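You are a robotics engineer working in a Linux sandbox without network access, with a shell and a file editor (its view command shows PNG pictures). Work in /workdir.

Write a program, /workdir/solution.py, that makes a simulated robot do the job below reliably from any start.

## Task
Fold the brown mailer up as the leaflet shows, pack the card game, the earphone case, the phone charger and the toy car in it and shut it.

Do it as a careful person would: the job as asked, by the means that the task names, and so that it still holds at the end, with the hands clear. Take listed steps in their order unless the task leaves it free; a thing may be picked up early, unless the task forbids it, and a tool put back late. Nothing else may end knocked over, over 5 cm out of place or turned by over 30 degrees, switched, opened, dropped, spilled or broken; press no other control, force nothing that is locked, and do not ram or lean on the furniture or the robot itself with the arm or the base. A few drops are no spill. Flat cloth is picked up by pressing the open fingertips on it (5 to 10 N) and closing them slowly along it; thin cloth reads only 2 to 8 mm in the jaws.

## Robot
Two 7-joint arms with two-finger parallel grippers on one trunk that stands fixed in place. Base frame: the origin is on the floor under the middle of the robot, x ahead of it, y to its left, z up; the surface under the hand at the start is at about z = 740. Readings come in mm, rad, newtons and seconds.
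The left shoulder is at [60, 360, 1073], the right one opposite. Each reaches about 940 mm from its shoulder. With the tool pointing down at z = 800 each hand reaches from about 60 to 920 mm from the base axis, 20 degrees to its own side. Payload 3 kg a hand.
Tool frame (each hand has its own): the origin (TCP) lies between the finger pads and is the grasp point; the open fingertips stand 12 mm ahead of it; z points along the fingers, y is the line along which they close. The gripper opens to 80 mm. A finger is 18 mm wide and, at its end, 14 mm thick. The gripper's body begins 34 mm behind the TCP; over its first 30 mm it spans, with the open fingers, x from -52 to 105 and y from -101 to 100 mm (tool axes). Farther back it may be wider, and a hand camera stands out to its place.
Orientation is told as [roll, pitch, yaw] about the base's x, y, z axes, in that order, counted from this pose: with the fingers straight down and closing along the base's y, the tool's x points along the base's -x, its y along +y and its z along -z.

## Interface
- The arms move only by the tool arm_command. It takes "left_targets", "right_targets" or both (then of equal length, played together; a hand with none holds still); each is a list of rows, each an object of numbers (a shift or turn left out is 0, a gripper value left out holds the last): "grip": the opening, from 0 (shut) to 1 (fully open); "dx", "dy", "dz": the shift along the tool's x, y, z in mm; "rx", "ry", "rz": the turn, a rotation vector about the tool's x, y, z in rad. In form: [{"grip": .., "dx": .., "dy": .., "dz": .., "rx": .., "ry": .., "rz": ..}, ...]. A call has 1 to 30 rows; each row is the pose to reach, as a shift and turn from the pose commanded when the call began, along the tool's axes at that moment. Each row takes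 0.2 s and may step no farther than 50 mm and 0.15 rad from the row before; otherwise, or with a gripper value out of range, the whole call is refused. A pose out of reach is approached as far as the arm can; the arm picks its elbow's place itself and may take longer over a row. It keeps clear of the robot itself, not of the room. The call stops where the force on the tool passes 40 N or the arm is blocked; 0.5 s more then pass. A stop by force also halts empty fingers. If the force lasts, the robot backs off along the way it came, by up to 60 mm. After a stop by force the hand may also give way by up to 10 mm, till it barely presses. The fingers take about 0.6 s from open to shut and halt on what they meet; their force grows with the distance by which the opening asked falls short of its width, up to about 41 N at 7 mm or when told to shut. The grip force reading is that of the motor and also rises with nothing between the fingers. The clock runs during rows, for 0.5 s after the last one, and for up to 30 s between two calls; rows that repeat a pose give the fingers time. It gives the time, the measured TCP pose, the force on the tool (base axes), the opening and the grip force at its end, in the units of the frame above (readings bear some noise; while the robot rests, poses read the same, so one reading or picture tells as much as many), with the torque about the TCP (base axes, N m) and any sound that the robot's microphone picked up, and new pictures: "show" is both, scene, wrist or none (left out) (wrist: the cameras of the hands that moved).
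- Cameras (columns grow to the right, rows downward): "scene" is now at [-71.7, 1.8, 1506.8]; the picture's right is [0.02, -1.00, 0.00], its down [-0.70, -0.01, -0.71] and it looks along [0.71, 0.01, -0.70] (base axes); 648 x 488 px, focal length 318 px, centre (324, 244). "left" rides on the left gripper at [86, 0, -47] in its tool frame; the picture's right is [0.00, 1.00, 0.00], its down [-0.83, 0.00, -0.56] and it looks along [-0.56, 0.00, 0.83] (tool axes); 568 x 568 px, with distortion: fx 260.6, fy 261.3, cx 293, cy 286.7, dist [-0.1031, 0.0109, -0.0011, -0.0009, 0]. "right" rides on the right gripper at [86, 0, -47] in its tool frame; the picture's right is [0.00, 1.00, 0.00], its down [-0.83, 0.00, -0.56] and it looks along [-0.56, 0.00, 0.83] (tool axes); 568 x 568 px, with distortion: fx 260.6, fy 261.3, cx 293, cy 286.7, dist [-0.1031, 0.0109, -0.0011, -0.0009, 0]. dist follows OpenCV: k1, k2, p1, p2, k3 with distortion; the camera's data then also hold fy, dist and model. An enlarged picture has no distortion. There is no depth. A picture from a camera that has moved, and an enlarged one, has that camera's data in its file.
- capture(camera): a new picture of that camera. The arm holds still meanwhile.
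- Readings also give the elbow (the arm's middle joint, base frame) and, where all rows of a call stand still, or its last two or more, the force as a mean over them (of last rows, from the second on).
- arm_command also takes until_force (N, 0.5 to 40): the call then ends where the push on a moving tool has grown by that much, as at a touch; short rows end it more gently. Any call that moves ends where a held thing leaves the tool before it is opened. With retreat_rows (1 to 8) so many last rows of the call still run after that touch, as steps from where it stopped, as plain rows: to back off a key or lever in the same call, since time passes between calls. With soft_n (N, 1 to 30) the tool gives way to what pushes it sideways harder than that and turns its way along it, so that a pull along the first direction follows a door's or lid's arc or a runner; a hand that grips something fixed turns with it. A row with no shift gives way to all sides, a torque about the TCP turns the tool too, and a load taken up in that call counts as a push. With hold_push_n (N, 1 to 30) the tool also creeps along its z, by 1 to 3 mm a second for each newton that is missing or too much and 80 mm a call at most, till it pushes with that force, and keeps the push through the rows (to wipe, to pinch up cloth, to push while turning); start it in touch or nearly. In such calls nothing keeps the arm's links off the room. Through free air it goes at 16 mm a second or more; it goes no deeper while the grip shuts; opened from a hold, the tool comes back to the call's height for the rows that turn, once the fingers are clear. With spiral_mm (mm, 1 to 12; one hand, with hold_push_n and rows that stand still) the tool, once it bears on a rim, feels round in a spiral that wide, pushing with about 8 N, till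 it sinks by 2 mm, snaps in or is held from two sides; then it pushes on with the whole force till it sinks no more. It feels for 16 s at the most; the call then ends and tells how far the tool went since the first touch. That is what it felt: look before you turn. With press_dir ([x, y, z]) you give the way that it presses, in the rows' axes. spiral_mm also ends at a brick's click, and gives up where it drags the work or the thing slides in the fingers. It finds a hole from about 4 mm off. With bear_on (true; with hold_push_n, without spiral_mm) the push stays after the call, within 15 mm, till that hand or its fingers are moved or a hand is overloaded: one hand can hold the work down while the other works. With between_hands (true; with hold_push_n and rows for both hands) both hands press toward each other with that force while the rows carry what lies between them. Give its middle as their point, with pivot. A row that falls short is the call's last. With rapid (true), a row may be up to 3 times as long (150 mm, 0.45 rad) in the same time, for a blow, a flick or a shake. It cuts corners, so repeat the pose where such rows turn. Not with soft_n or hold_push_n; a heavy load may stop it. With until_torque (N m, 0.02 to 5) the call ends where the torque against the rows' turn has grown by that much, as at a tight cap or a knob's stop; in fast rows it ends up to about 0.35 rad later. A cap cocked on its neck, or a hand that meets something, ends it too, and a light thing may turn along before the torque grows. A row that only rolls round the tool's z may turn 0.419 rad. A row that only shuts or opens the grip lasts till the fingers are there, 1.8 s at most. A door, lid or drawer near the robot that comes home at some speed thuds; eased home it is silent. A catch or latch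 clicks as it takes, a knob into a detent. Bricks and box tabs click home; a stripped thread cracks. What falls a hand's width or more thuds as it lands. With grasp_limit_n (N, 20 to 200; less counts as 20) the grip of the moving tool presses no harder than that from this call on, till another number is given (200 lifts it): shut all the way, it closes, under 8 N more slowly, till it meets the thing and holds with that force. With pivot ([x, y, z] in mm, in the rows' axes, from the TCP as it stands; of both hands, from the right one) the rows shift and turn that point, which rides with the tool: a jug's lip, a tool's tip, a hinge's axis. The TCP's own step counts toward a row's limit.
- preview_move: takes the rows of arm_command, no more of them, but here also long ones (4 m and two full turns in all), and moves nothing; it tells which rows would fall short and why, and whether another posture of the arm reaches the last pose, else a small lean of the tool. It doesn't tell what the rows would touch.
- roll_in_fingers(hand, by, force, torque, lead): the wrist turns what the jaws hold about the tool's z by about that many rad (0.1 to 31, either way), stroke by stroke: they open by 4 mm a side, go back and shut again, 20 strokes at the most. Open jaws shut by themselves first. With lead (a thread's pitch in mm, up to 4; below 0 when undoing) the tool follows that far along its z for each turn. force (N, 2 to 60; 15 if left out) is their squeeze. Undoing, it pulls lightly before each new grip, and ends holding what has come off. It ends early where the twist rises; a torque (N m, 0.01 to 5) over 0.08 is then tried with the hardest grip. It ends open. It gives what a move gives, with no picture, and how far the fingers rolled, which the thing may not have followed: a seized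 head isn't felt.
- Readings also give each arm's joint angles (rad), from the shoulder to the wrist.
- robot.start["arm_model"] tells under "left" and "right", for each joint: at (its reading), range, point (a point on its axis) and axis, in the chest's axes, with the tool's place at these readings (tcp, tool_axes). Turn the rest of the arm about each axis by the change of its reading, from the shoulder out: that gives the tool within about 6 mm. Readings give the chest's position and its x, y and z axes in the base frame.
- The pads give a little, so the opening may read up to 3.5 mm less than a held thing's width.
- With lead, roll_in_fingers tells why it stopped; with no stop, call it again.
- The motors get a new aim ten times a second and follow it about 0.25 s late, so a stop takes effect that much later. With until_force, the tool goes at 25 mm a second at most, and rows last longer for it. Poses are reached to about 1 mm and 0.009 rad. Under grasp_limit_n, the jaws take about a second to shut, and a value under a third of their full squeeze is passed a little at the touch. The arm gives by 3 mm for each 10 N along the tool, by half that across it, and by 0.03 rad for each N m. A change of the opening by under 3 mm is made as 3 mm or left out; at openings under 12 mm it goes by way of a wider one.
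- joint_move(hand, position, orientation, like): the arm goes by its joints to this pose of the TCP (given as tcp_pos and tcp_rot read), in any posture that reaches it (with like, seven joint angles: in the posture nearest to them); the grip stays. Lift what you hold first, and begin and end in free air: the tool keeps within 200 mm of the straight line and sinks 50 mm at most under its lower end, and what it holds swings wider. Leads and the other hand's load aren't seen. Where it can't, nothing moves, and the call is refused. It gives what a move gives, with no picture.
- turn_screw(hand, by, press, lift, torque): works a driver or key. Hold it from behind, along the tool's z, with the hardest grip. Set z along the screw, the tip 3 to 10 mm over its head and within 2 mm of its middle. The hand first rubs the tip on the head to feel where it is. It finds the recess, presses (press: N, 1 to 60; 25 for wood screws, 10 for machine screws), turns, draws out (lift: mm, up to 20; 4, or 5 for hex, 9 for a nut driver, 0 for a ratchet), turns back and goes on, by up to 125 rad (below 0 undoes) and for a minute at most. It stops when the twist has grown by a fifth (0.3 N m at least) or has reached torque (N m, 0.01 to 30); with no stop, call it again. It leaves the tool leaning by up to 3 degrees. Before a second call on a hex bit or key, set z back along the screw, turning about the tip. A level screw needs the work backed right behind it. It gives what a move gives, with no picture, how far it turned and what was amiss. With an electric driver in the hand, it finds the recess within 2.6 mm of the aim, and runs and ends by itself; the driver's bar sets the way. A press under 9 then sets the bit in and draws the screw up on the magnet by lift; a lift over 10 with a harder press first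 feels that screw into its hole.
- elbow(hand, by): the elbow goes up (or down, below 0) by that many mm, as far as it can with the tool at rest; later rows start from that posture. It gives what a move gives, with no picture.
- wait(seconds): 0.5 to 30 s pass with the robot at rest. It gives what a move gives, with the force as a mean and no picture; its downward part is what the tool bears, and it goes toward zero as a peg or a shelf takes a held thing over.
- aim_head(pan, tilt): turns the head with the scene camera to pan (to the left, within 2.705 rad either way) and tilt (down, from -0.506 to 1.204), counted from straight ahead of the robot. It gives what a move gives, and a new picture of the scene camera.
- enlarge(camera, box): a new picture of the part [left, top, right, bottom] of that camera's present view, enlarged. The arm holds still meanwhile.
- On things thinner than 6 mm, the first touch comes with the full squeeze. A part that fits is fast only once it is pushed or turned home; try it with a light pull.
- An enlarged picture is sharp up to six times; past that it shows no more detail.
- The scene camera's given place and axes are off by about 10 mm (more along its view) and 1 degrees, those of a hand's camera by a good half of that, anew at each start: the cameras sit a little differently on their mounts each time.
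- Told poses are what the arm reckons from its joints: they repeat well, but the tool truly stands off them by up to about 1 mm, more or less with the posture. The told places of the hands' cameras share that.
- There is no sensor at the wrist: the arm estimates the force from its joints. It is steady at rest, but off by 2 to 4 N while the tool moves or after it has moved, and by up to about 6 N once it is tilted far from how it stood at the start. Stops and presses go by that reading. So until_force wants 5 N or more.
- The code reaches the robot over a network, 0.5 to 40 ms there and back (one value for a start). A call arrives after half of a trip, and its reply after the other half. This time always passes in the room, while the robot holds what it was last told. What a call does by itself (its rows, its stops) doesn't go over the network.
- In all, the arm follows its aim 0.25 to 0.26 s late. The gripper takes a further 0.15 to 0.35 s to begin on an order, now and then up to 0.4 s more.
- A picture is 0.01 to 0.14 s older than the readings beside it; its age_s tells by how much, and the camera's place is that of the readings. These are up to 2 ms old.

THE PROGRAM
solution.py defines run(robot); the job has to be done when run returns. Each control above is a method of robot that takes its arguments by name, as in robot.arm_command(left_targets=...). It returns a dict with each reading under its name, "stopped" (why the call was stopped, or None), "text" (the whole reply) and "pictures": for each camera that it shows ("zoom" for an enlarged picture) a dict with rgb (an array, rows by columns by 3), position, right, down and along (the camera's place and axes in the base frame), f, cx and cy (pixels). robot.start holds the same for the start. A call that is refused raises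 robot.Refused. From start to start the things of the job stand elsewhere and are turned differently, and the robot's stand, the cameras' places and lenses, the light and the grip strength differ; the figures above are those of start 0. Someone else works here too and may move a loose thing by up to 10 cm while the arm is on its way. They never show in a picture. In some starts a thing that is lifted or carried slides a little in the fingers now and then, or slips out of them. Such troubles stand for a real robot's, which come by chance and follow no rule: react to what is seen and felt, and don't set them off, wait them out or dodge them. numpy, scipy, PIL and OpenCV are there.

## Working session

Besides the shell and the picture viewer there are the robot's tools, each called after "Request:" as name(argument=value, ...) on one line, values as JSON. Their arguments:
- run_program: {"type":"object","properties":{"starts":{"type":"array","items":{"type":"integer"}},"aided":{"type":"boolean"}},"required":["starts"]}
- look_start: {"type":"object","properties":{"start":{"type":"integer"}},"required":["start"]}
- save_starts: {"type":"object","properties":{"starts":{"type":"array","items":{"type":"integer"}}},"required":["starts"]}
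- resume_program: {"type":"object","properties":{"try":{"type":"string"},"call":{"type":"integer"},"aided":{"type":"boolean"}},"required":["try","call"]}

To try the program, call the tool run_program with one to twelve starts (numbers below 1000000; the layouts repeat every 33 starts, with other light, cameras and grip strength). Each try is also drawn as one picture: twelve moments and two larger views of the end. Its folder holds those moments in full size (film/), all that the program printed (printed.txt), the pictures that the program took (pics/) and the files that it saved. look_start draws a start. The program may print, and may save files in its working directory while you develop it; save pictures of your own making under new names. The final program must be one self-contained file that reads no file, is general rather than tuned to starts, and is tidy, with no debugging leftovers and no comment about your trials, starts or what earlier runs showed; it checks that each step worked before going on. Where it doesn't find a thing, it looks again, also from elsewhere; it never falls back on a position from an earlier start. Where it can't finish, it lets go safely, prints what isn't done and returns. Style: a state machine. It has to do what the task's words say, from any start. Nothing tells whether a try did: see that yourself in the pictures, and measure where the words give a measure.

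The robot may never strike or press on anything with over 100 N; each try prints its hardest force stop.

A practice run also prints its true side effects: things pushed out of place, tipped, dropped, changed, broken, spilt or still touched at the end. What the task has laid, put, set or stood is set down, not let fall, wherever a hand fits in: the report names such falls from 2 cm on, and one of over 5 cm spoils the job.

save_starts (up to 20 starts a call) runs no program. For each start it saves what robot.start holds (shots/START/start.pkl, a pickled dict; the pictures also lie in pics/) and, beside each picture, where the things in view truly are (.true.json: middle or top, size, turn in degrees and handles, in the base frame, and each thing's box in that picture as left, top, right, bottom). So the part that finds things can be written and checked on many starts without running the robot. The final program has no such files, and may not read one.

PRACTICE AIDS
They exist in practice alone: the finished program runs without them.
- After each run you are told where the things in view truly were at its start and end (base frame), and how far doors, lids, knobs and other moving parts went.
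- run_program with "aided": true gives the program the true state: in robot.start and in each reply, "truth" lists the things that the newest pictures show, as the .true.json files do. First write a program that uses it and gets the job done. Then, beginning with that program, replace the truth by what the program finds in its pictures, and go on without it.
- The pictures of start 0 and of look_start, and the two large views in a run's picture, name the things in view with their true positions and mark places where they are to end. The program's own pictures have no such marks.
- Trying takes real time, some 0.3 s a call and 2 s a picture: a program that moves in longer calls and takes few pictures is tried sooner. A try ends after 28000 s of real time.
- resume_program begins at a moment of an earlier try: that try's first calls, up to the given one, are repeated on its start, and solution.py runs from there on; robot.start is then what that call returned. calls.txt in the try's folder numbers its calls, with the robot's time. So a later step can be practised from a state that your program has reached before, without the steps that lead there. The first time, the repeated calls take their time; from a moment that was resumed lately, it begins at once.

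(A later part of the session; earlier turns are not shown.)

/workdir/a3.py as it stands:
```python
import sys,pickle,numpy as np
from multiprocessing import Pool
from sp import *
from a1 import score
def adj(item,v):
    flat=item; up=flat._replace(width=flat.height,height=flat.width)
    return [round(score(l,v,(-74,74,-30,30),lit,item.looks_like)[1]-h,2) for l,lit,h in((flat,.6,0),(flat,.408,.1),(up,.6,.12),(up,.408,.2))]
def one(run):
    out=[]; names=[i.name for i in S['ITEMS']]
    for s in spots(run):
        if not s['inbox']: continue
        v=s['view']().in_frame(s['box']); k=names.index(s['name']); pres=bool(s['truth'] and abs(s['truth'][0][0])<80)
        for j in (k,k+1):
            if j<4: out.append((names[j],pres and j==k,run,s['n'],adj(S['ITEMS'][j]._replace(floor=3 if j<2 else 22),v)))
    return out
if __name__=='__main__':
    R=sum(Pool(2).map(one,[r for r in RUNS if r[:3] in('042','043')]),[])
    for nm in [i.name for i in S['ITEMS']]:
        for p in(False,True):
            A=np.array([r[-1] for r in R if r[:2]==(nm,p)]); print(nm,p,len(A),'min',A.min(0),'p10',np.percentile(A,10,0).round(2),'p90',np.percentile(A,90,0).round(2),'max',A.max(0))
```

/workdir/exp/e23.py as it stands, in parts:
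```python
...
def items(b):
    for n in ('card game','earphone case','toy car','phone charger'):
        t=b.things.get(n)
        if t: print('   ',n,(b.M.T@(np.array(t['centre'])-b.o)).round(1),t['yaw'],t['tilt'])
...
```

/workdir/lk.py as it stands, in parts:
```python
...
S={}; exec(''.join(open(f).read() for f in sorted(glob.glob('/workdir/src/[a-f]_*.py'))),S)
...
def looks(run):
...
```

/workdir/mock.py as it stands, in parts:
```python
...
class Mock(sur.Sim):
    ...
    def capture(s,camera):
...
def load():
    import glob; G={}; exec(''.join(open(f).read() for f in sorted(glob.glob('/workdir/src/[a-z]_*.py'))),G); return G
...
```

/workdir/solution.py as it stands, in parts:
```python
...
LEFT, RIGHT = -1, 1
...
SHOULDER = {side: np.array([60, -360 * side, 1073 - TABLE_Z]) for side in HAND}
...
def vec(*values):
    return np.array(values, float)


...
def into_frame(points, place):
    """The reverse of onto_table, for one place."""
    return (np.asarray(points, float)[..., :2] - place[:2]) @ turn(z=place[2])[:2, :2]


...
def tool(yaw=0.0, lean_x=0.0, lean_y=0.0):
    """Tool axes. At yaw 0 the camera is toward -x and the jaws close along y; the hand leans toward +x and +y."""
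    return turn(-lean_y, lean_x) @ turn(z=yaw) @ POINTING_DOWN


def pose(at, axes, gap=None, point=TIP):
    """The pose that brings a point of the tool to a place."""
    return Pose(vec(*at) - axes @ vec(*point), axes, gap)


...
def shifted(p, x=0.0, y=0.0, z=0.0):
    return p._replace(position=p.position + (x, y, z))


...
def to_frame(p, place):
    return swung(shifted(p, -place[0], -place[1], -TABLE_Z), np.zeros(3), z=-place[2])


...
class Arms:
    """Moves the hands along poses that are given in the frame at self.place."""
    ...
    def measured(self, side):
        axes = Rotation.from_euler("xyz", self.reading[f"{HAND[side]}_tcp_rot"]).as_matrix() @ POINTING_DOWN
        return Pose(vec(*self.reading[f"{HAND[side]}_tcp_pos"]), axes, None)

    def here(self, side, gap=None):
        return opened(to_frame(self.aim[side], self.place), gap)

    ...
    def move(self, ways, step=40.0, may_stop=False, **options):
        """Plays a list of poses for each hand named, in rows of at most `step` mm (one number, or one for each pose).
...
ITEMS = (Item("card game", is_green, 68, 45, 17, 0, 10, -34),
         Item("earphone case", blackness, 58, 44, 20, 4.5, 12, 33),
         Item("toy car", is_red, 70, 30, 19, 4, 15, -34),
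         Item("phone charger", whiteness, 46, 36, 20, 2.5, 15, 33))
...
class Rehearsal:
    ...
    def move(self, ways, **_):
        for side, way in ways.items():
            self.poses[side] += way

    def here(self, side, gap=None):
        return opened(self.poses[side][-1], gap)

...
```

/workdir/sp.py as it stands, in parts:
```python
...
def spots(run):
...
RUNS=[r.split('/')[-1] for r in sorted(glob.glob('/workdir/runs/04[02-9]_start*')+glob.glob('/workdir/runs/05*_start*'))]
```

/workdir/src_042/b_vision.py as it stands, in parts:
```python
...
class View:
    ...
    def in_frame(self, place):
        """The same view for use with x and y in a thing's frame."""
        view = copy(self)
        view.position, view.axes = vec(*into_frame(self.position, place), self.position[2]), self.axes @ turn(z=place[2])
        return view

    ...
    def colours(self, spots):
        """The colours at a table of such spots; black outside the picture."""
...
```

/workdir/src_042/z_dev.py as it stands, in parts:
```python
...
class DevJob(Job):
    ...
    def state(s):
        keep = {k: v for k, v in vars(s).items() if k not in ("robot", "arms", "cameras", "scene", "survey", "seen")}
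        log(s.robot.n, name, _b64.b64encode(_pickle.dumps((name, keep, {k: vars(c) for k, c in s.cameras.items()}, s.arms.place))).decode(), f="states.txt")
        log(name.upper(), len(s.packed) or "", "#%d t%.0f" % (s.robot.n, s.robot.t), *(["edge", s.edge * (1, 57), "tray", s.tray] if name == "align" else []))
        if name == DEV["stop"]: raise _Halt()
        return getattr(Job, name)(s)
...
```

```bash
cd /workdir; cat > b1.py <<'E'
import sys,cv2,numpy as np
from lk import *
run,n=sys.argv[1],int(sys.argv[2])
l=[l for l in looks(run) if l['n']==n][0]; views=l['views']()
ims=[]
for shape in ({},*l['others']):
    g=dict(l['before'],**shape); F=S['fit'](S['MAILER'],g,views,dict(l['loose'],x=15,y=15,yaw=6))
    st=[]
    for v in views:
        nu,sp,no=S['silhouette'](S['MAILER'],F.state,v); off,fo=S['find_edges'](v,sp,no,3)
        ins=v.colours((sp-3*no)[:,None])[:,0]; st.append((len(nu),int((fo&(abs(off)<1.5)).sum()),int((S['warmth'](ins)<0.11).sum())))
    print(shape,round(F.share,2),{k:round(F.state[k]) for k in('front','back','lid','tuck') if k in F.state},st)
    if len(ims)<6 and (not shape or F.share>0.6):
        for v in views:
            nu,sp,no=S['silhouette'](S['MAILER'],F.state,v); off,fo=S['find_edges'](v,sp,no,3)
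            X,Y=np.meshgrid(np.arange(-290,290),np.arange(-300,70)); im=np.ascontiguousarray(np.clip(v.colours(np.stack([X,Y],-1).astype(float))*1.3,0,255).astype(np.uint8))
            for p,o,f in zip(sp,off,fo): cv2.circle(im,(int(p[0]+290),int(p[1]+300)),1,(0,255,0) if f and abs(o)<1.5 else (255,0,0),-1)
            ims.append(im)
Image.fromarray(np.vstack([np.hstack(ims[i:i+2]) for i in range(0,len(ims),2)])).save('pics/m.png')
print({k:round(v) for k,v in l['truth'].items() if k in('front','back','lid','tuck')})
E
python b1.py 042_start10 36; cp pics/m.png pics/m2.png; python b1.py 043_start40 265
```

```text
{} 0.61 {'front': 85} [(218, 133, 3), (207, 125, 0)]
{'left front ear': 0, 'right front ear': 0, 'front': 82} 0.61 {'front': 85} [(218, 133, 3), (204, 126, 0)]
{'left front ear': 0, 'right front ear': 0, 'front': 55} 0.62 {'front': 64} [(228, 122, 16), (272, 185, 0)]
{'left front ear': 0, 'right front ear': 0, 'front': 28} 0.5 {'front': 30} [(218, 130, 3), (212, 88, 32)]
{'left front ear': 0, 'right front ear': 0, 'front': 0} 0.47 {'front': 22} [(218, 114, 1), (214, 88, 34)]
{'back': 0, 'lid': 0, 'front': 83, 'tuck': 0}
{} 0.76 {'front': 94, 'back': 92, 'lid': 93, 'tuck': 90} [(97, 69, 0), (119, 114, 0)]
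{'lid': 70, 'tuck': 55} 0.66 {'front': 93, 'back': 92, 'lid': 73, 'tuck': 56} [(109, 62, 8), (109, 66, 16)]
{'lid': 45, 'tuck': 55} 0.74 {'front': 93, 'back': 92, 'lid': 42, 'tuck': 49} [(104, 69, 5), (119, 97, 5)]
{'lid': 20, 'tuck': 55} 0.8 {'front': 94, 'back': 92, 'lid': 20, 'tuck': 55} [(114, 79, 5), (111, 102, 4)]
{'lid': 0, 'tuck': 55} 0.78 {'front': 94, 'back': 93, 'lid': 12, 'tuck': 55} [(118, 80, 8), (96, 87, 7)]
{'front': 89, 'back': 91, 'lid': 91, 'tuck': 88}
```

View /workdir/pics/m.png

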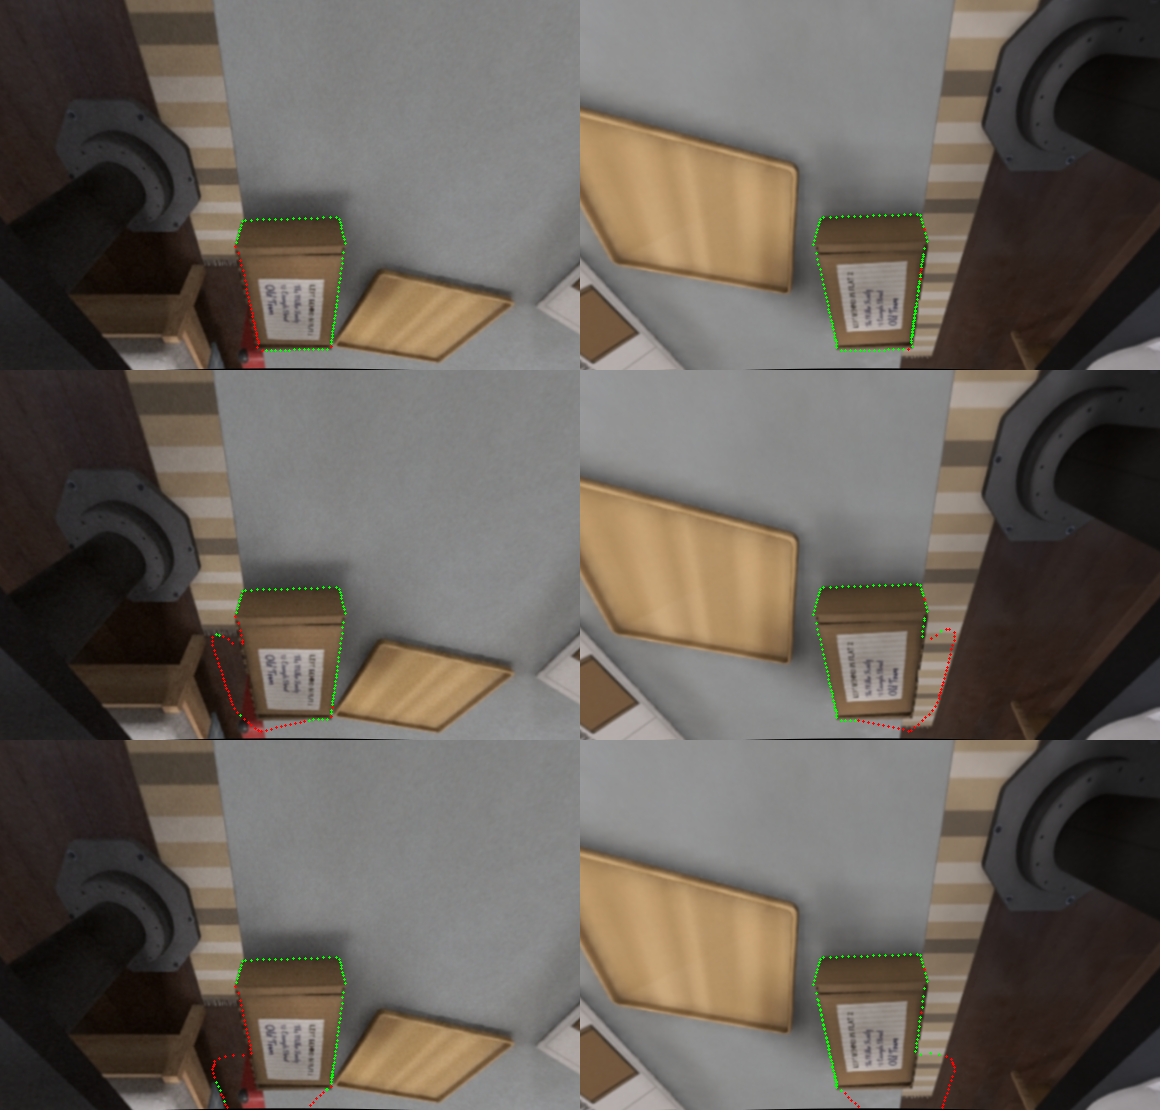

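```bash
cd /workdir; cat > b2.py <<'E'
import sys,glob,pickle,numpy as np,os
from multiprocessing import Pool
from lk import *
def stats(g,views,loose):
    F=S['fit'](S['MAILER'],g,views,dict(loose,x=15,y=15,yaw=6)); h=n=b=0
    for v in views:
        nu,sp,no=S['silhouette'](S['MAILER'],F.state,v); off,fo=S['find_edges'](v,sp,no,3)
        ins=v.colours((sp-3*no)[:,None])[:,0]; n+=len(nu); h+=int((fo&(abs(off)<1.5)).sum()); b+=int((S['warmth'](ins)<0.11).sum())
    return F.state,F.share,h,n,b
def one(run):
    out=[]; L=list(looks(run))
    for i,l in enumerate(L):
        if not l['truth'] or (run=='043_start40' and l['n']>270): continue
        if l['others']:
            key=[k for k in('lid','back','front') if k in l['others'][0]]; key='back' if 'back' in key else key[0]
            views=l['views'](); out.append((run,l['n'],key,l['truth'][key],[stats(dict(l['before'],**s),views,l['loose']) for s in({},*l['others'])]))
            # the same hypotheses on the look before: there the step has truly not happened
            p=L[i-1]; views=p['views'](); out.append((run,p['n'],key+'-',p['truth'].get(key,0),[stats(dict(l['before'],**s),views,l['loose']) for s in({},*l['others'])]))
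    return out
if __name__=='__main__':
    runs=[r[5:] for r in sorted(glob.glob('runs/04[2-9]_start*'))]
    pickle.dump(sum(Pool(2).map(one,runs),[]),open('b2.pkl','wb'))
E
time OMP_NUM_THREADS=1 python b2.py; cat > b3.py <<'E'
import pickle,numpy as np
R=pickle.load(open('b2.pkl','rb'))
rules={'share':lambda s,h,n,b:s*100,'fresh':lambda s,h,n,b:100*h/n,'hits':lambda s,h,n,b:h,'h-.5m':lambda s,h,n,b:h-.5*(n-h),'h-.3m':lambda s,h,n,b:h-.3*(n-h),'h-m':lambda s,h,n,b:h-(n-h),'h-.5m-b':lambda s,h,n,b:h-.5*(n-h)-b,'h-2b':lambda s,h,n,b:h-2*b,'h-.5m-2b':lambda s,h,n,b:h-.5*(n-h)-2*b,'sh-b':lambda s,h,n,b:100*(s-2*b/n)}
for nm,f in rules.items():
    print(nm)
    for key in('front','front-','back','back-','lid','lid-'):
        M=[]
        for run,n,k,tr,H in R:
            if k!=key: continue
            kk=k.rstrip('-'); good=[abs(h[0][kk]-tr)<(9 if k==kk else 55) for h in H]; sc=np.array([f(*h[1:]) for h in H]); good=np.array(good)
            if good.any() and (~good).any(): M.append(sc[good].max()-sc[~good].max())
        print('   ',key,len(M),np.sort(M)[:5].round(),'median',np.median(M).round())
E
python b3.py
```

```text
share
    front 24 [-0.  0.  0.  0.  1.] median 4.0
    front- 24 [6. 6. 7. 7. 8.] median 9.0
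    back 24 [13. 14. 15. 16. 16.] median 18.0
    back- 24 [16. 16. 16. 16. 17.] median 18.0
    lid 21 [-5.  1.  6.  6.  7.] median 8.0
    lid- 21 [ 5.  8.  9.  9. 10.] median 12.0
fresh
    front 24 [-0.  0.  1.  1.  1.] median 5.0
    front- 24 [6. 7. 7. 7. 7.] median 9.0
    back 24 [14. 14. 15. 16. 16.] median 19.0
    back- 24 [15. 16. 16. 17. 17.] median 19.0
    lid 21 [3. 4. 5. 5. 6.] median 8.0
    lid- 21 [ 8.  9.  9.  9. 10.] median 12.0
hits
    front 24 [-48 -42 -41 -37 -36] median 1.0
    front- 24 [36 38 39 40 44] median 50.0
    back 24 [29 29 30 30 31] median 36.0
    back- 24 [112 118 118 118 120] median 130.0
    lid 21 [-57 -48 -47 -45 -41] median -19.0
    lid- 21 [-9  8 10 25 26] median 28.0
h-.5m
    front 24 [-33. -27. -26. -21. -20.] median 17.0
    front- 24 [44. 48. 49. 50. 56.] median 66.0
    back 24 [56. 56. 60. 61. 64.] median 75.0
    back- 24 [116. 117. 120. 122. 122.] median 135.0
    lid 21 [-47. -34. -34. -33. -30.] median -8.0
    lid- 21 [10. 20. 20. 32. 36.] median 38.0
h-.3m
    front 24 [-39. -33. -33. -26. -26.] median 10.0
    front- 24 [41. 44. 45. 46. 51.] median 60.0
    back 24 [46. 46. 48. 48. 51.] median 59.0
    back- 24 [115. 117. 119. 123. 123.] median 132.0
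    lid 21 [-51. -40. -39. -38. -34.] median -14.0
    lid- 21 [ 2. 15. 16. 29. 32.] median 34.0
h-m
    front 24 [-18 -13 -11  -8  -3] median 36.0
    front- 24 [52 59 59 59 67] median 80.0
    back 24 [82 82 92 93 94] median 115.0
    back- 24 [114 121 122 122 122] median 143.0
    lid 21 [-37 -21 -21 -21 -21] median 3.0
    lid- 21 [28 30 31 39 43] median 49.0
h-.5m-b
    front 24 [-24. -21. -20. -14. -10.] median 22.0
    front- 24 [45. 52. 52. 54. 62.] median 70.0
    back 24 [64. 72. 76. 78. 82.] median 98.0
    back- 24 [145. 146. 148. 150. 151.] median 171.0
    lid 21 [-35. -18. -14. -11. -10.] median 8.0
    lid- 21 [ 0.  6. 12. 25. 26.] median 33.0
h-2b
    front 24 [-35 -34 -26 -22 -19] median 12.0
    front- 24 [38 44 45 48 54] median 57.0
    back 24 [44 46 54 57 58] median 83.0
    back- 24 [158 161 162 179 180] median 194.0
    lid 21 [-33 -14 -11  -3  -1] median 9.0
    lid- 21 [-27 -18  -8   3   6] median 16.0
h-.5m-2b
    front 24 [-21. -21. -10.  -7.   6.] median 30.0
    front- 24 [46. 54. 55. 58. 68.] median 74.0
    back 24 [72. 80. 88. 94. 95.] median 120.0
    back- 24 [163. 168. 168. 182. 185.] median 200.0
    lid 21 [-23.  -2.  -0.   6.   8.] median 20.0
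    lid- 21 [-8. -8.  4. 14. 14.] median 26.0
sh-b
    front 24 [1. 1. 2. 3. 4.] median 9.0
    front- 24 [ 7.  8.  9.  9. 10.] median 11.0
    back 24 [21. 21. 24. 24. 24.] median 32.0
    back- 24 [28. 28. 31. 36. 37.] median 41.0
    lid 21 [ 3.  8. 14. 14. 14.] median 21.0
    lid- 21 [-6. -2. -1. -0.  1.] median 4.0
real	0m46.142s
user	1m28.791s
sys	0m0.414s
```

```bash
cd /workdir; cat > a4.py <<'E'
import numpy as np
from multiprocessing import Pool
from sp import *
from a3 import adj
def one(run):
    out=[]
    for s in spots(run):
        if s['inbox'] and s['name']=='earphone case':
            out.append(adj([i for i in S['ITEMS'] if i.name=='phone charger'][0]._replace(floor=22),s['view']().in_frame(s['box'])))
    return out
if __name__=='__main__':
    A=np.array(sum(Pool(2).map(one,[r for r in RUNS if r[:3] in('042','043')]),[])); print(len(A),np.percentile(A,90,0),A.max(0))
E
OMP_NUM_THREADS=1 python a4.py; python - <<'E'
import pickle
L=pickle.load(open('/workdir/lay.pkl','rb')); print(type(L), list(L)[:3] if isinstance(L,dict) else len(L)); k=list(L)[0] if isinstance(L,dict) else 0; print(L[k])
E
sed -n 1,200p mock.py
```

```text
30 [0.32 0.31 0.24 0.24] [0.34 0.36 0.26 0.31]
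<class 'list'> 20
{'edge': np.float64(526.0), 'tray': array([ 690.5 , -213.25,  -29.  ]), 'm': array([711., 263.,  32.]), 'items': {'card game': array([ 751., -189.,  -34.]), 'earphone case': array([ 680., -152.,   57.]), 'phone charger': array([ 630., -234.,   51.]), 'toy car': array([ 701., -278.,   67.])}}
"""the stand-in with cameras, tray and items: python mock.py LAYOUT [stop]"""
import sys,os,pickle,numpy as np,cv2,sur,ik
from sur import Rot,D
LAY=pickle.load(open('/workdir/lay.pkl','rb'))
for L in LAY: L['edge']=min((428,478,528),key=lambda e:abs(e-L['edge']))
sur.ITEMS['phone charger']=((46,36,20),.03,'.95 .95 .95'); sur.ITEMS['earphone case']=((56,44,20),.03,'.15 .15 .15')
LONG={'F':'front wall','B':'back wall','lid':'lid','tuck':'tuck flap'}
for k,n in (('L','left'),('R','right')): LONG.update({k+'o':n+' outer wall',k+'t':n+' wall top',k+'i':n+' inner wall',k+'Fe':n+' front ear',k+'Be':n+' back ear',k+'w':n+' lid wing'})
class Mock(sur.Sim):
    def __init__(s,i,**kw):
        L=LAY[i]; x,y,w=L['tray']; xml=getattr(sur,'xml0',sur.xml); sur.xml0=xml
        tray=f'<body name="tray" pos="{x/1e3} {y/1e3} .74" euler="0 0 {w}">'+''.join(f'<geom name="tray{k}" type="box" pos="{p}" size="{z}" rgba=".8 .58 .3 1"/>' for k,(p,z) in enumerate((('0 0 .0025','.09 .1125 .0025'),('.0875 0 .008','.0025 .1125 .008'),('-.0875 0 .008','.0025 .1125 .008'),('0 .11 .008','.09 .0025 .008'),('0 -.11 .008','.09 .0025 .008'))))+'</body>'
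        sur.xml=lambda P:xml(P).replace('</worldbody>',tray+'</worldbody>').replace('.5 .56 .56 1','.55 .55 .55 1')
        kw.setdefault('pose',tuple(L['m'])); kw.setdefault('items',{n:(p[0],p[1],745.2+sur.ITEMS[n][0][2]/2,p[2]) for n,p in L['items'].items()})
        super().__init__(edge=L['edge'],mup=1.1,**kw); r=np.random.default_rng(i); s.err={c:(r.normal(0,3,3),Rot.from_rotvec(r.normal(0,.3*D,3)).as_matrix()) for c in ('left','right','scene')}
        s.pan,s.tilt=.1,.8; s.start.update({'head pan, tilt':[.1,.8],'truth':[]}); s.nl=len(s.latched); s.pics=[]; s.hook=None
    def arm_command(s,**k):
        if s.hook: s.hook(s,k)
        r=super().arm_command(**k)
        if len(s.latched)>s.nl: r['text']='heard: click, click'; s.nl=len(s.latched)
        if r['stopped']: r['text']='stopped in row %d: '%s.row+{'force':'the force passed its limit','touch':'touch','slip':'the held thing left the tool'}[r['stopped']]
        return r
    slips={}
    def trip(s,rows):
        for n,x in list(s.slips.items()):
            p,_=s.pose(n); q,R=s.pose(); loc=(p-q)@R
            if p[2]>780 and abs(loc[0])<x:
                del s.slips[n]; b=s.m.body(n); s.d.qpos[s.m.jnt_qposadr[b.jntadr[0]]+2]-=.016; s.tick(s.cmd,15); return 'slip'
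    def aim_head(s,pan,tilt): s.pan,s.tilt=pan,tilt; return s.capture('scene')
    def enlarge(s,camera,box):
        bad={k:v for k,v in s.touch.items() if v>1 and ('.' in k.split('>')[1] or 'tray' in k or k.split('.')[1][:3] not in('pad','tip','fin'))}
        if bad: open('log.txt','a').write('      touch '+' '.join('%s:%.0f'%kv for kv in bad.items())+'\n')
        s.touch={}; s.snap('%.0f'%s.d.time,az=-60,el=35,dist=800); return dict(s.read(None),truth=s.things())
    def things(s):
        q=s.truth(); out=[dict(name='brown mailer',centre=[q['x'],q['y'],q['z']],yaw=q['yaw'],tilt=q['tilt'])]+[dict(name='brown mailer '+LONG[k],now=v) for k,v in q['ang'].items()]
        for n in s.P['items']: p,R=s.pose(n); out.append(dict(name=n,centre=p.round(1).tolist(),yaw=round(np.arctan2(R[1,0],R[0,0])/D),tilt=round(np.arccos(np.clip(R[2,2],-1,1))/D)))
        return out
    def capture(s,camera):
        if camera=='scene':
            o=np.array([-71.7,1.8,1506.8]); A=(Rot.from_euler('ZY',[s.pan,s.tilt]).as_matrix()@np.array([[0,-1,0],[0,0,-1],[1,0,0.]]).T).T; W,H,f=648,488,318
        else:
            p,R=s.pose(camera); o=p+R@[86,0,-47]; A=np.array([[0,1,0],[-.829,0,-.559],[-.559,0,.829]])@R.T; W,H,f=568,568,260
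        e,E=s.err[camera]; ot=(o+e@A)/1e3; At=E@A; im=np.full((H*2,W*2,3),(62,56,52),np.uint8); polys=[]
        for g,(pts,eq) in enumerate(s.hulls()):
            name=s.m.geom(g).name; Rg=s.d.geom_xmat[g].reshape(3,3); P=pts@Rg.T+s.d.geom_xpos[g]
            if name=='table':
                x0,x1,y0,y1=P[:,0].min(),P[:,0].max(),-.5,1.1
                for x in np.arange(x0,x1,.05):
                    for y in np.arange(y0,y1,.05): polys.append((-1e3,np.array([[x+a,y+b,.74] for a in (0,.0505) for b in (0,.0505)]),(135,135,135)))
            elif not name.startswith(camera+'.'):
                hand='.' in name; inside=name in sur.ITEMS and (abs((s.pose(name)[0]-s.pose()[0])@s.pose()[1])[:2]<(85,56)).all()
                polys.append((P[:,2].mean()+(.02 if inside else 0)+hand*.1-(.02 if name.startswith('tray') else 0),P,tuple(map(float,s.m.geom_rgba[g][:3]*225))))
        for _,P,c in sorted(polys,key=lambda t:t[0]):
            q=(P-ot)@At.T
            if q[:,2].min()>.02: cv2.fillConvexPoly(im,cv2.convexHull(np.int32(((q[:,:2]/q[:,2:]*f+(W/2,H/2))*2-.5)*16)),c,shift=4)
        im=cv2.resize(im,(W,H),interpolation=cv2.INTER_AREA); s.pics.append(im)
        return dict(s.read(None),truth=s.things(),pictures={camera:dict(rgb=im,position=o,right=A[0],down=A[1],along=A[2],f=f,cx=W/2,cy=H/2)})
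def margins(s):
    out=[]
    for t,cmd in s.track[::3]:
        for h,(p,R) in cmd.items():
            m=ik.ARM[h].margin(p,R)[0]
            if m<.12: out.append('%s t%.0f %s %.1f'%(h[0],t,p.round().astype(int).tolist(),m))
    return out
def load():
    import glob; G={}; exec(''.join(open(f).read() for f in sorted(glob.glob('/workdir/src/[a-z]_*.py'))),G); return G
def enter(d):
    os.makedirs(d,exist_ok=True); os.chdir(d)
    for f in ('log.txt','moves.txt','states.txt','looks.txt'): open(f,'w').close()
if __name__=='__main__':
    i=int(sys.argv[1]); enter(f'/workdir/mock/{i}'); G=load(); G['DEV'].update(stop=(sys.argv[2:] or [None])[0]); s=Mock(i); G['run'](s); pickle.dump((s.state(),open('states.txt').read().splitlines()[-1]),open(f'/workdir/mock/{i}_{G["DEV"]["stop"]}.pkl','wb'))
    print(open('log.txt').read()); print('IK',margins(s)); s.film(6,'film.png')
```

```bash
cd /workdir; cp solution.py solution_043.py
cat > exp/nudge.py <<'E'

def run(robot):
    np.set_printoptions(precision=1, suppress=True)
    arms = Arms(robot); side = RIGHT
    def truth():
        r = robot.capture(camera="scene"); r2 = robot.capture(camera="right")
        return {t["name"]: t for t in r["truth"] + r2["truth"]}
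    T = {t["name"]: t for t in robot.start["truth"]}
    tray = [n for n in T if "tray" in n][0]
    for item, shift in zip(ITEMS, ((0, -15), (0, 15), (0, 15), (0, -15))):
        t = T[item.name]
        place = vec(*t["centre"][:2], t["yaw"] + 90 * (item.name == "card game"))
        place[2] += 180 * (into_frame(SHOULDER[side], place)[0] > 0)
        arms.place = place
        top = pose((0, 0, 5 + item.height), tool(), 0)
        arms.move({side: [shifted(top, z=z) for z in (100, 100, 30, 8)]}, step=(45, 45, 30, 12))
        arms.move({side: [shifted(top, z=-3)]}, step=4, until_force=6)
        p = arms.here(side, 0); print(item.name, "touch z", p.position[2] - 12, arms.reading["right_wrist_force"])
        arms.move({side: [p, shifted(p, *shift), shifted(p, *shift)]}, step=4, hold_push_n=5)
        print("   ", arms.reading["right_wrist_force"], to_frame(arms.measured(side), place).position - (0, 0, 12))
        arms.move({side: [shifted(arms.here(side), z=z) for z in (10, 100)]}, step=(8, 40))
        U = truth(); u = U[item.name]
        print("    moved", into_frame(vec(*u["centre"]), place), "asked", shift, "yaw", u["yaw"] - t["yaw"], u.get("tilt"), "tray", np.subtract(U[tray]["centre"], T[tray]["centre"]))
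E
cat src/[a-e]_*.py exp/nudge.py > solution.py
```

```text
(no output)
```

Request:
run_program(starts=[0,3], aided=true)

```text
start 0: the program ran to its end; ended at 29 s after 24 calls; force stops 0; side effects: none; picture: runs/044_start0/film.png
truly, at the start (base frame, mm): brown mailer middle [711.0, 263.0, 741.0], turned 32.0 degrees; card game middle [751.0, -189.0, 753.0], turned -34.0 degrees; brown mailer inside top [709.0, 267.0, 743.0], turned 32.0 degrees; earphone case middle [680.0, -152.0, 755.0], turned 57.0 degrees; phone charger middle [630.0, -234.0, 755.0], turned 51.0 degrees; toy car middle [701.0, -278.0, 754.0], turned 67.0 degrees; lost property tray middle [691.0, -215.0, 748.0], turned -29.0 degrees; brown mailer left back ear middle [569.0, 273.0, 741.0], turned to 0.0 degrees (shut 90.0, open 0.0); brown mailer left outer wall middle [608.0, 197.0, 741.0], turned to -0.0 degrees (shut 90.0, open 0.0); brown mailer left wall top middle [581.0, 180.0, 741.0], turned to 0.0 degrees (shut 90.0, open 0.0); brown mailer left lid wing middle [533.0, 352.0, 741.0], turned to 0.0 degrees (shut 90.0, open 0.0); brown mailer back wall middle [665.0, 336.0, 741.0], turned to -0.0 degrees (shut 90.0, open 0.0); brown mailer left inner wall middle [554.0, 163.0, 741.0], turned to 0.0 degrees (shut 90.0, open 0.0); brown mailer lid middle [620.0, 406.0, 741.0], turned to -0.0 degrees (shut 90.0, open 0.0); brown mailer left front ear middle [660.0, 131.0, 741.0], turned to -0.0 degrees (shut 90.0, open 0.0); brown mailer front wall middle [757.0, 191.0, 741.0], turned to 0.0 degrees (shut 90.0, open 0.0)
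truly, at the end (base frame, mm): brown mailer middle [711.0, 263.0, 741.0], turned 32.0 degrees; card game middle [763.0, -197.0, 753.0], turned -34.0 degrees; brown mailer inside top [709.0, 267.0, 743.0], turned 32.0 degrees; earphone case middle [667.0, -144.0, 755.0], turned 57.0 degrees; phone charger middle [642.0, -243.0, 755.0], turned 51.0 degrees; toy car middle [688.0, -272.0, 754.0], turned 67.0 degrees; lost property tray middle [691.0, -215.0, 748.0], turned -29.0 degrees; brown mailer left back ear middle [569.0, 273.0, 741.0], turned to 0.0 degrees (shut 90.0, open 0.0); brown mailer left outer wall middle [608.0, 197.0, 741.0], turned to -0.0 degrees (shut 90.0, open 0.0); brown mailer left wall top middle [581.0, 180.0, 741.0], turned to 0.0 degrees (shut 90.0, open 0.0); brown mailer left lid wing middle [533.0, 352.0, 741.0], turned to 0.0 degrees (shut 90.0, open 0.0); brown mailer back wall middle [665.0, 336.0, 741.0], turned to -0.0 degrees (shut 90.0, open 0.0); brown mailer left inner wall middle [554.0, 163.0, 741.0], turned to 0.0 degrees (shut 90.0, open 0.0); brown mailer lid middle [620.0, 406.0, 741.0], turned to -0.0 degrees (shut 90.0, open 0.0); brown mailer left front ear middle [660.0, 131.0, 741.0], turned to -0.0 degrees (shut 90.0, open 0.0); brown mailer front wall middle [757.0, 191.0, 741.0], turned to 0.0 degrees (shut 90.0, open 0.0)
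truly, parts that move: brown mailer left back ear turns from 90 (shut) to 0 (open) degrees: 0 at the start, 0 to 0 on the way, 0 at the end; brown mailer left outer wall turns from 90 (shut) to 0 (open) degrees: -0 at the start, -0 to -0 on the way, -0 at the end; brown mailer left wall top turns from 90 (shut) to 0 (open) degrees: 0 at the start, 0 to 0 on the way, 0 at the end; brown mailer left lid wing turns from 90 (shut) to 0 (open) degrees: 0 at the start, 0 to 0 on the way, 0 at the end; brown mailer back wall turns from 90 (shut) to 0 (open) degrees: -0 at the start, -0 to -0 on the way, -0 at the end; brown mailer left inner wall turns from 90 (shut) to 0 (open) degrees: 0 at the start, 0 to 0 on the way, 0 at the end; brown mailer lid turns from 90 (shut) to 0 (open) degrees: -0 at the start, -0 to -0 on the way, -0 at the end; brown mailer left front ear turns from 90 (shut) to 0 (open) degrees: -0 at the start, -0 to -0 on the way, -0 at the end
card game touch z 22.200000000000045 [0.6, 0.8, 0.6]
    [-0.5, 2.3, 4.5] [  1.1 -13.6  22.3]
    moved [  0.1 -14.4] asked (0, -15) yaw 0.0 0 tray [0. 0. 0.]
earphone case touch z 22.0 [2.0, 0.4, 5.1]
    [3.4, -2.1, 3.5] [ 0.4 14.2 25.2]
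    moved [-0.4 15.3] asked (0, 15) yaw 0.0 0 tray [0. 0. 0.]
toy car touch z 24.200000000000045 [2.0, -0.2, 1.6]
    [2.5, -0.7, 4.0] [ 0.5 13.8 24.4]
    moved [ 0.4 14.3] asked (0, 15) yaw 0.0 0 tray [0. 0. 0.]
phone charger touch z 25.200000000000045 [1.0, -1.1, 0.2]
    [-0.6, 0.9, 5.4] [  1.  -15.   25.3]
    moved [  0.6 -15. ] asked (0, -15) yaw 0.0 0 tray [0. 0. 0.]

start 3: the program crashed; ended at 0 s after 0 calls; force stops 0; side effects: none; picture: runs/044_start3/film.png
truly, at the start (base frame, mm): brown mailer middle [608.0, 56.0, 741.0], turned 3.0 degrees; card game middle [704.0, -373.0, 753.0], turned -151.0 degrees; brown mailer inside top [608.0, 60.0, 743.0], turned 3.0 degrees; earphone case middle [769.0, -326.0, 755.0], turned -60.0 degrees; phone charger middle [717.0, -245.0, 755.0], turned -66.0 degrees; toy car middle [646.0, -288.0, 754.0], turned -50.0 degrees; brown mailer back wall middle [603.0, 142.0, 741.0], turned to -0.0 degrees (shut 90.0, open 0.0); brown mailer lid middle [598.0, 225.0, 741.0], turned to -0.0 degrees (shut 90.0, open 0.0); brown mailer left back ear middle [488.0, 133.0, 741.0], turned to 0.0 degrees (shut 90.0, open 0.0); brown mailer right back ear middle [718.0, 147.0, 741.0], turned to 0.0 degrees (shut 90.0, open 0.0); brown mailer left outer wall middle [486.0, 49.0, 741.0], turned to -0.0 degrees (shut 90.0, open 0.0); brown mailer right outer wall middle [730.0, 64.0, 741.0], turned to -0.0 degrees (shut 90.0, open 0.0); brown mailer front wall middle [613.0, -29.0, 741.0], turned to 0.0 degrees (shut 90.0, open 0.0); brown mailer left lid wing middle [495.0, 220.0, 741.0], turned to 0.0 degrees (shut 90.0, open 0.0); brown mailer right lid wing middle [701.0, 233.0, 741.0], turned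 to 0.0 degrees (shut 90.0, open 0.0); brown mailer left wall top middle [453.0, 47.0, 741.0], turned to -0.0 degrees (shut 90.0, open 0.0)
truly, at the end (base frame, mm): brown mailer middle [608.0, 56.0, 741.0], turned 3.0 degrees; card game middle [704.0, -373.0, 753.0], turned -151.0 degrees; brown mailer inside top [608.0, 60.0, 743.0], turned 3.0 degrees; earphone case middle [769.0, -326.0, 755.0], turned -60.0 degrees; phone charger middle [717.0, -245.0, 755.0], turned -66.0 degrees; toy car middle [646.0, -288.0, 754.0], turned -50.0 degrees; brown mailer back wall middle [603.0, 142.0, 741.0], turned to -0.0 degrees (shut 90.0, open 0.0); brown mailer lid middle [598.0, 225.0, 741.0], turned to -0.0 degrees (shut 90.0, open 0.0); brown mailer left back ear middle [488.0, 133.0, 741.0], turned to 0.0 degrees (shut 90.0, open 0.0); brown mailer right back ear middle [718.0, 147.0, 741.0], turned to 0.0 degrees (shut 90.0, open 0.0); brown mailer left outer wall middle [486.0, 49.0, 741.0], turned to -0.0 degrees (shut 90.0, open 0.0); brown mailer right outer wall middle [730.0, 64.0, 741.0], turned to -0.0 degrees (shut 90.0, open 0.0); brown mailer front wall middle [613.0, -29.0, 741.0], turned to 0.0 degrees (shut 90.0, open 0.0); brown mailer left lid wing middle [495.0, 220.0, 741.0], turned to 0.0 degrees (shut 90.0, open 0.0); brown mailer right lid wing middle [701.0, 233.0, 741.0], turned to 0.0 degrees (shut 90.0, open 0.0); brown mailer left wall top middle [453.0, 47.0, 741.0], turned to -0.0 degrees (shut 90.0, open 0.0)
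truly, parts that move: brown mailer back wall turns from 90 (shut) to 0 (open) degrees: -0 at the start, -0 to -0 on the way, -0 at the end; brown mailer lid turns from 90 (shut) to 0 (open) degrees: -0 at the start, -0 to -0 on the way, -0 at the end; brown mailer left back ear turns from 90 (shut) to 0 (open) degrees: 0 at the start, 0 to 0 on the way, 0 at the end; brown mailer right back ear turns from 90 (shut) to 0 (open) degrees: 0 at the start, 0 to 0 on the way, 0 at the end; brown mailer left outer wall turns from 90 (shut) to 0 (open) degrees: -0 at the start, -0 to -0 on the way, -0 at the end; brown mailer right outer wall turns from 90 (shut) to 0 (open) degrees: -0 at the start, -0 to -0 on the way, -0 at the end; brown mailer front wall turns from 90 (shut) to 0 (open) degrees: 0 at the start, 0 to 0 on the way, 0 at the end; brown mailer left lid wing turns from 90 (shut) to 0 (open) degrees: 0 at the start, 0 to 0 on the way, 0 at the end
Traceback (most recent call last):
  File "solution.py", line 1113, in run
    tray = [n for n in T if "tray" in n][0]
           ~~~~~~~~~~~~~~~~~~~~~~~~~~~~~^^^
IndexError: list index out of range
```

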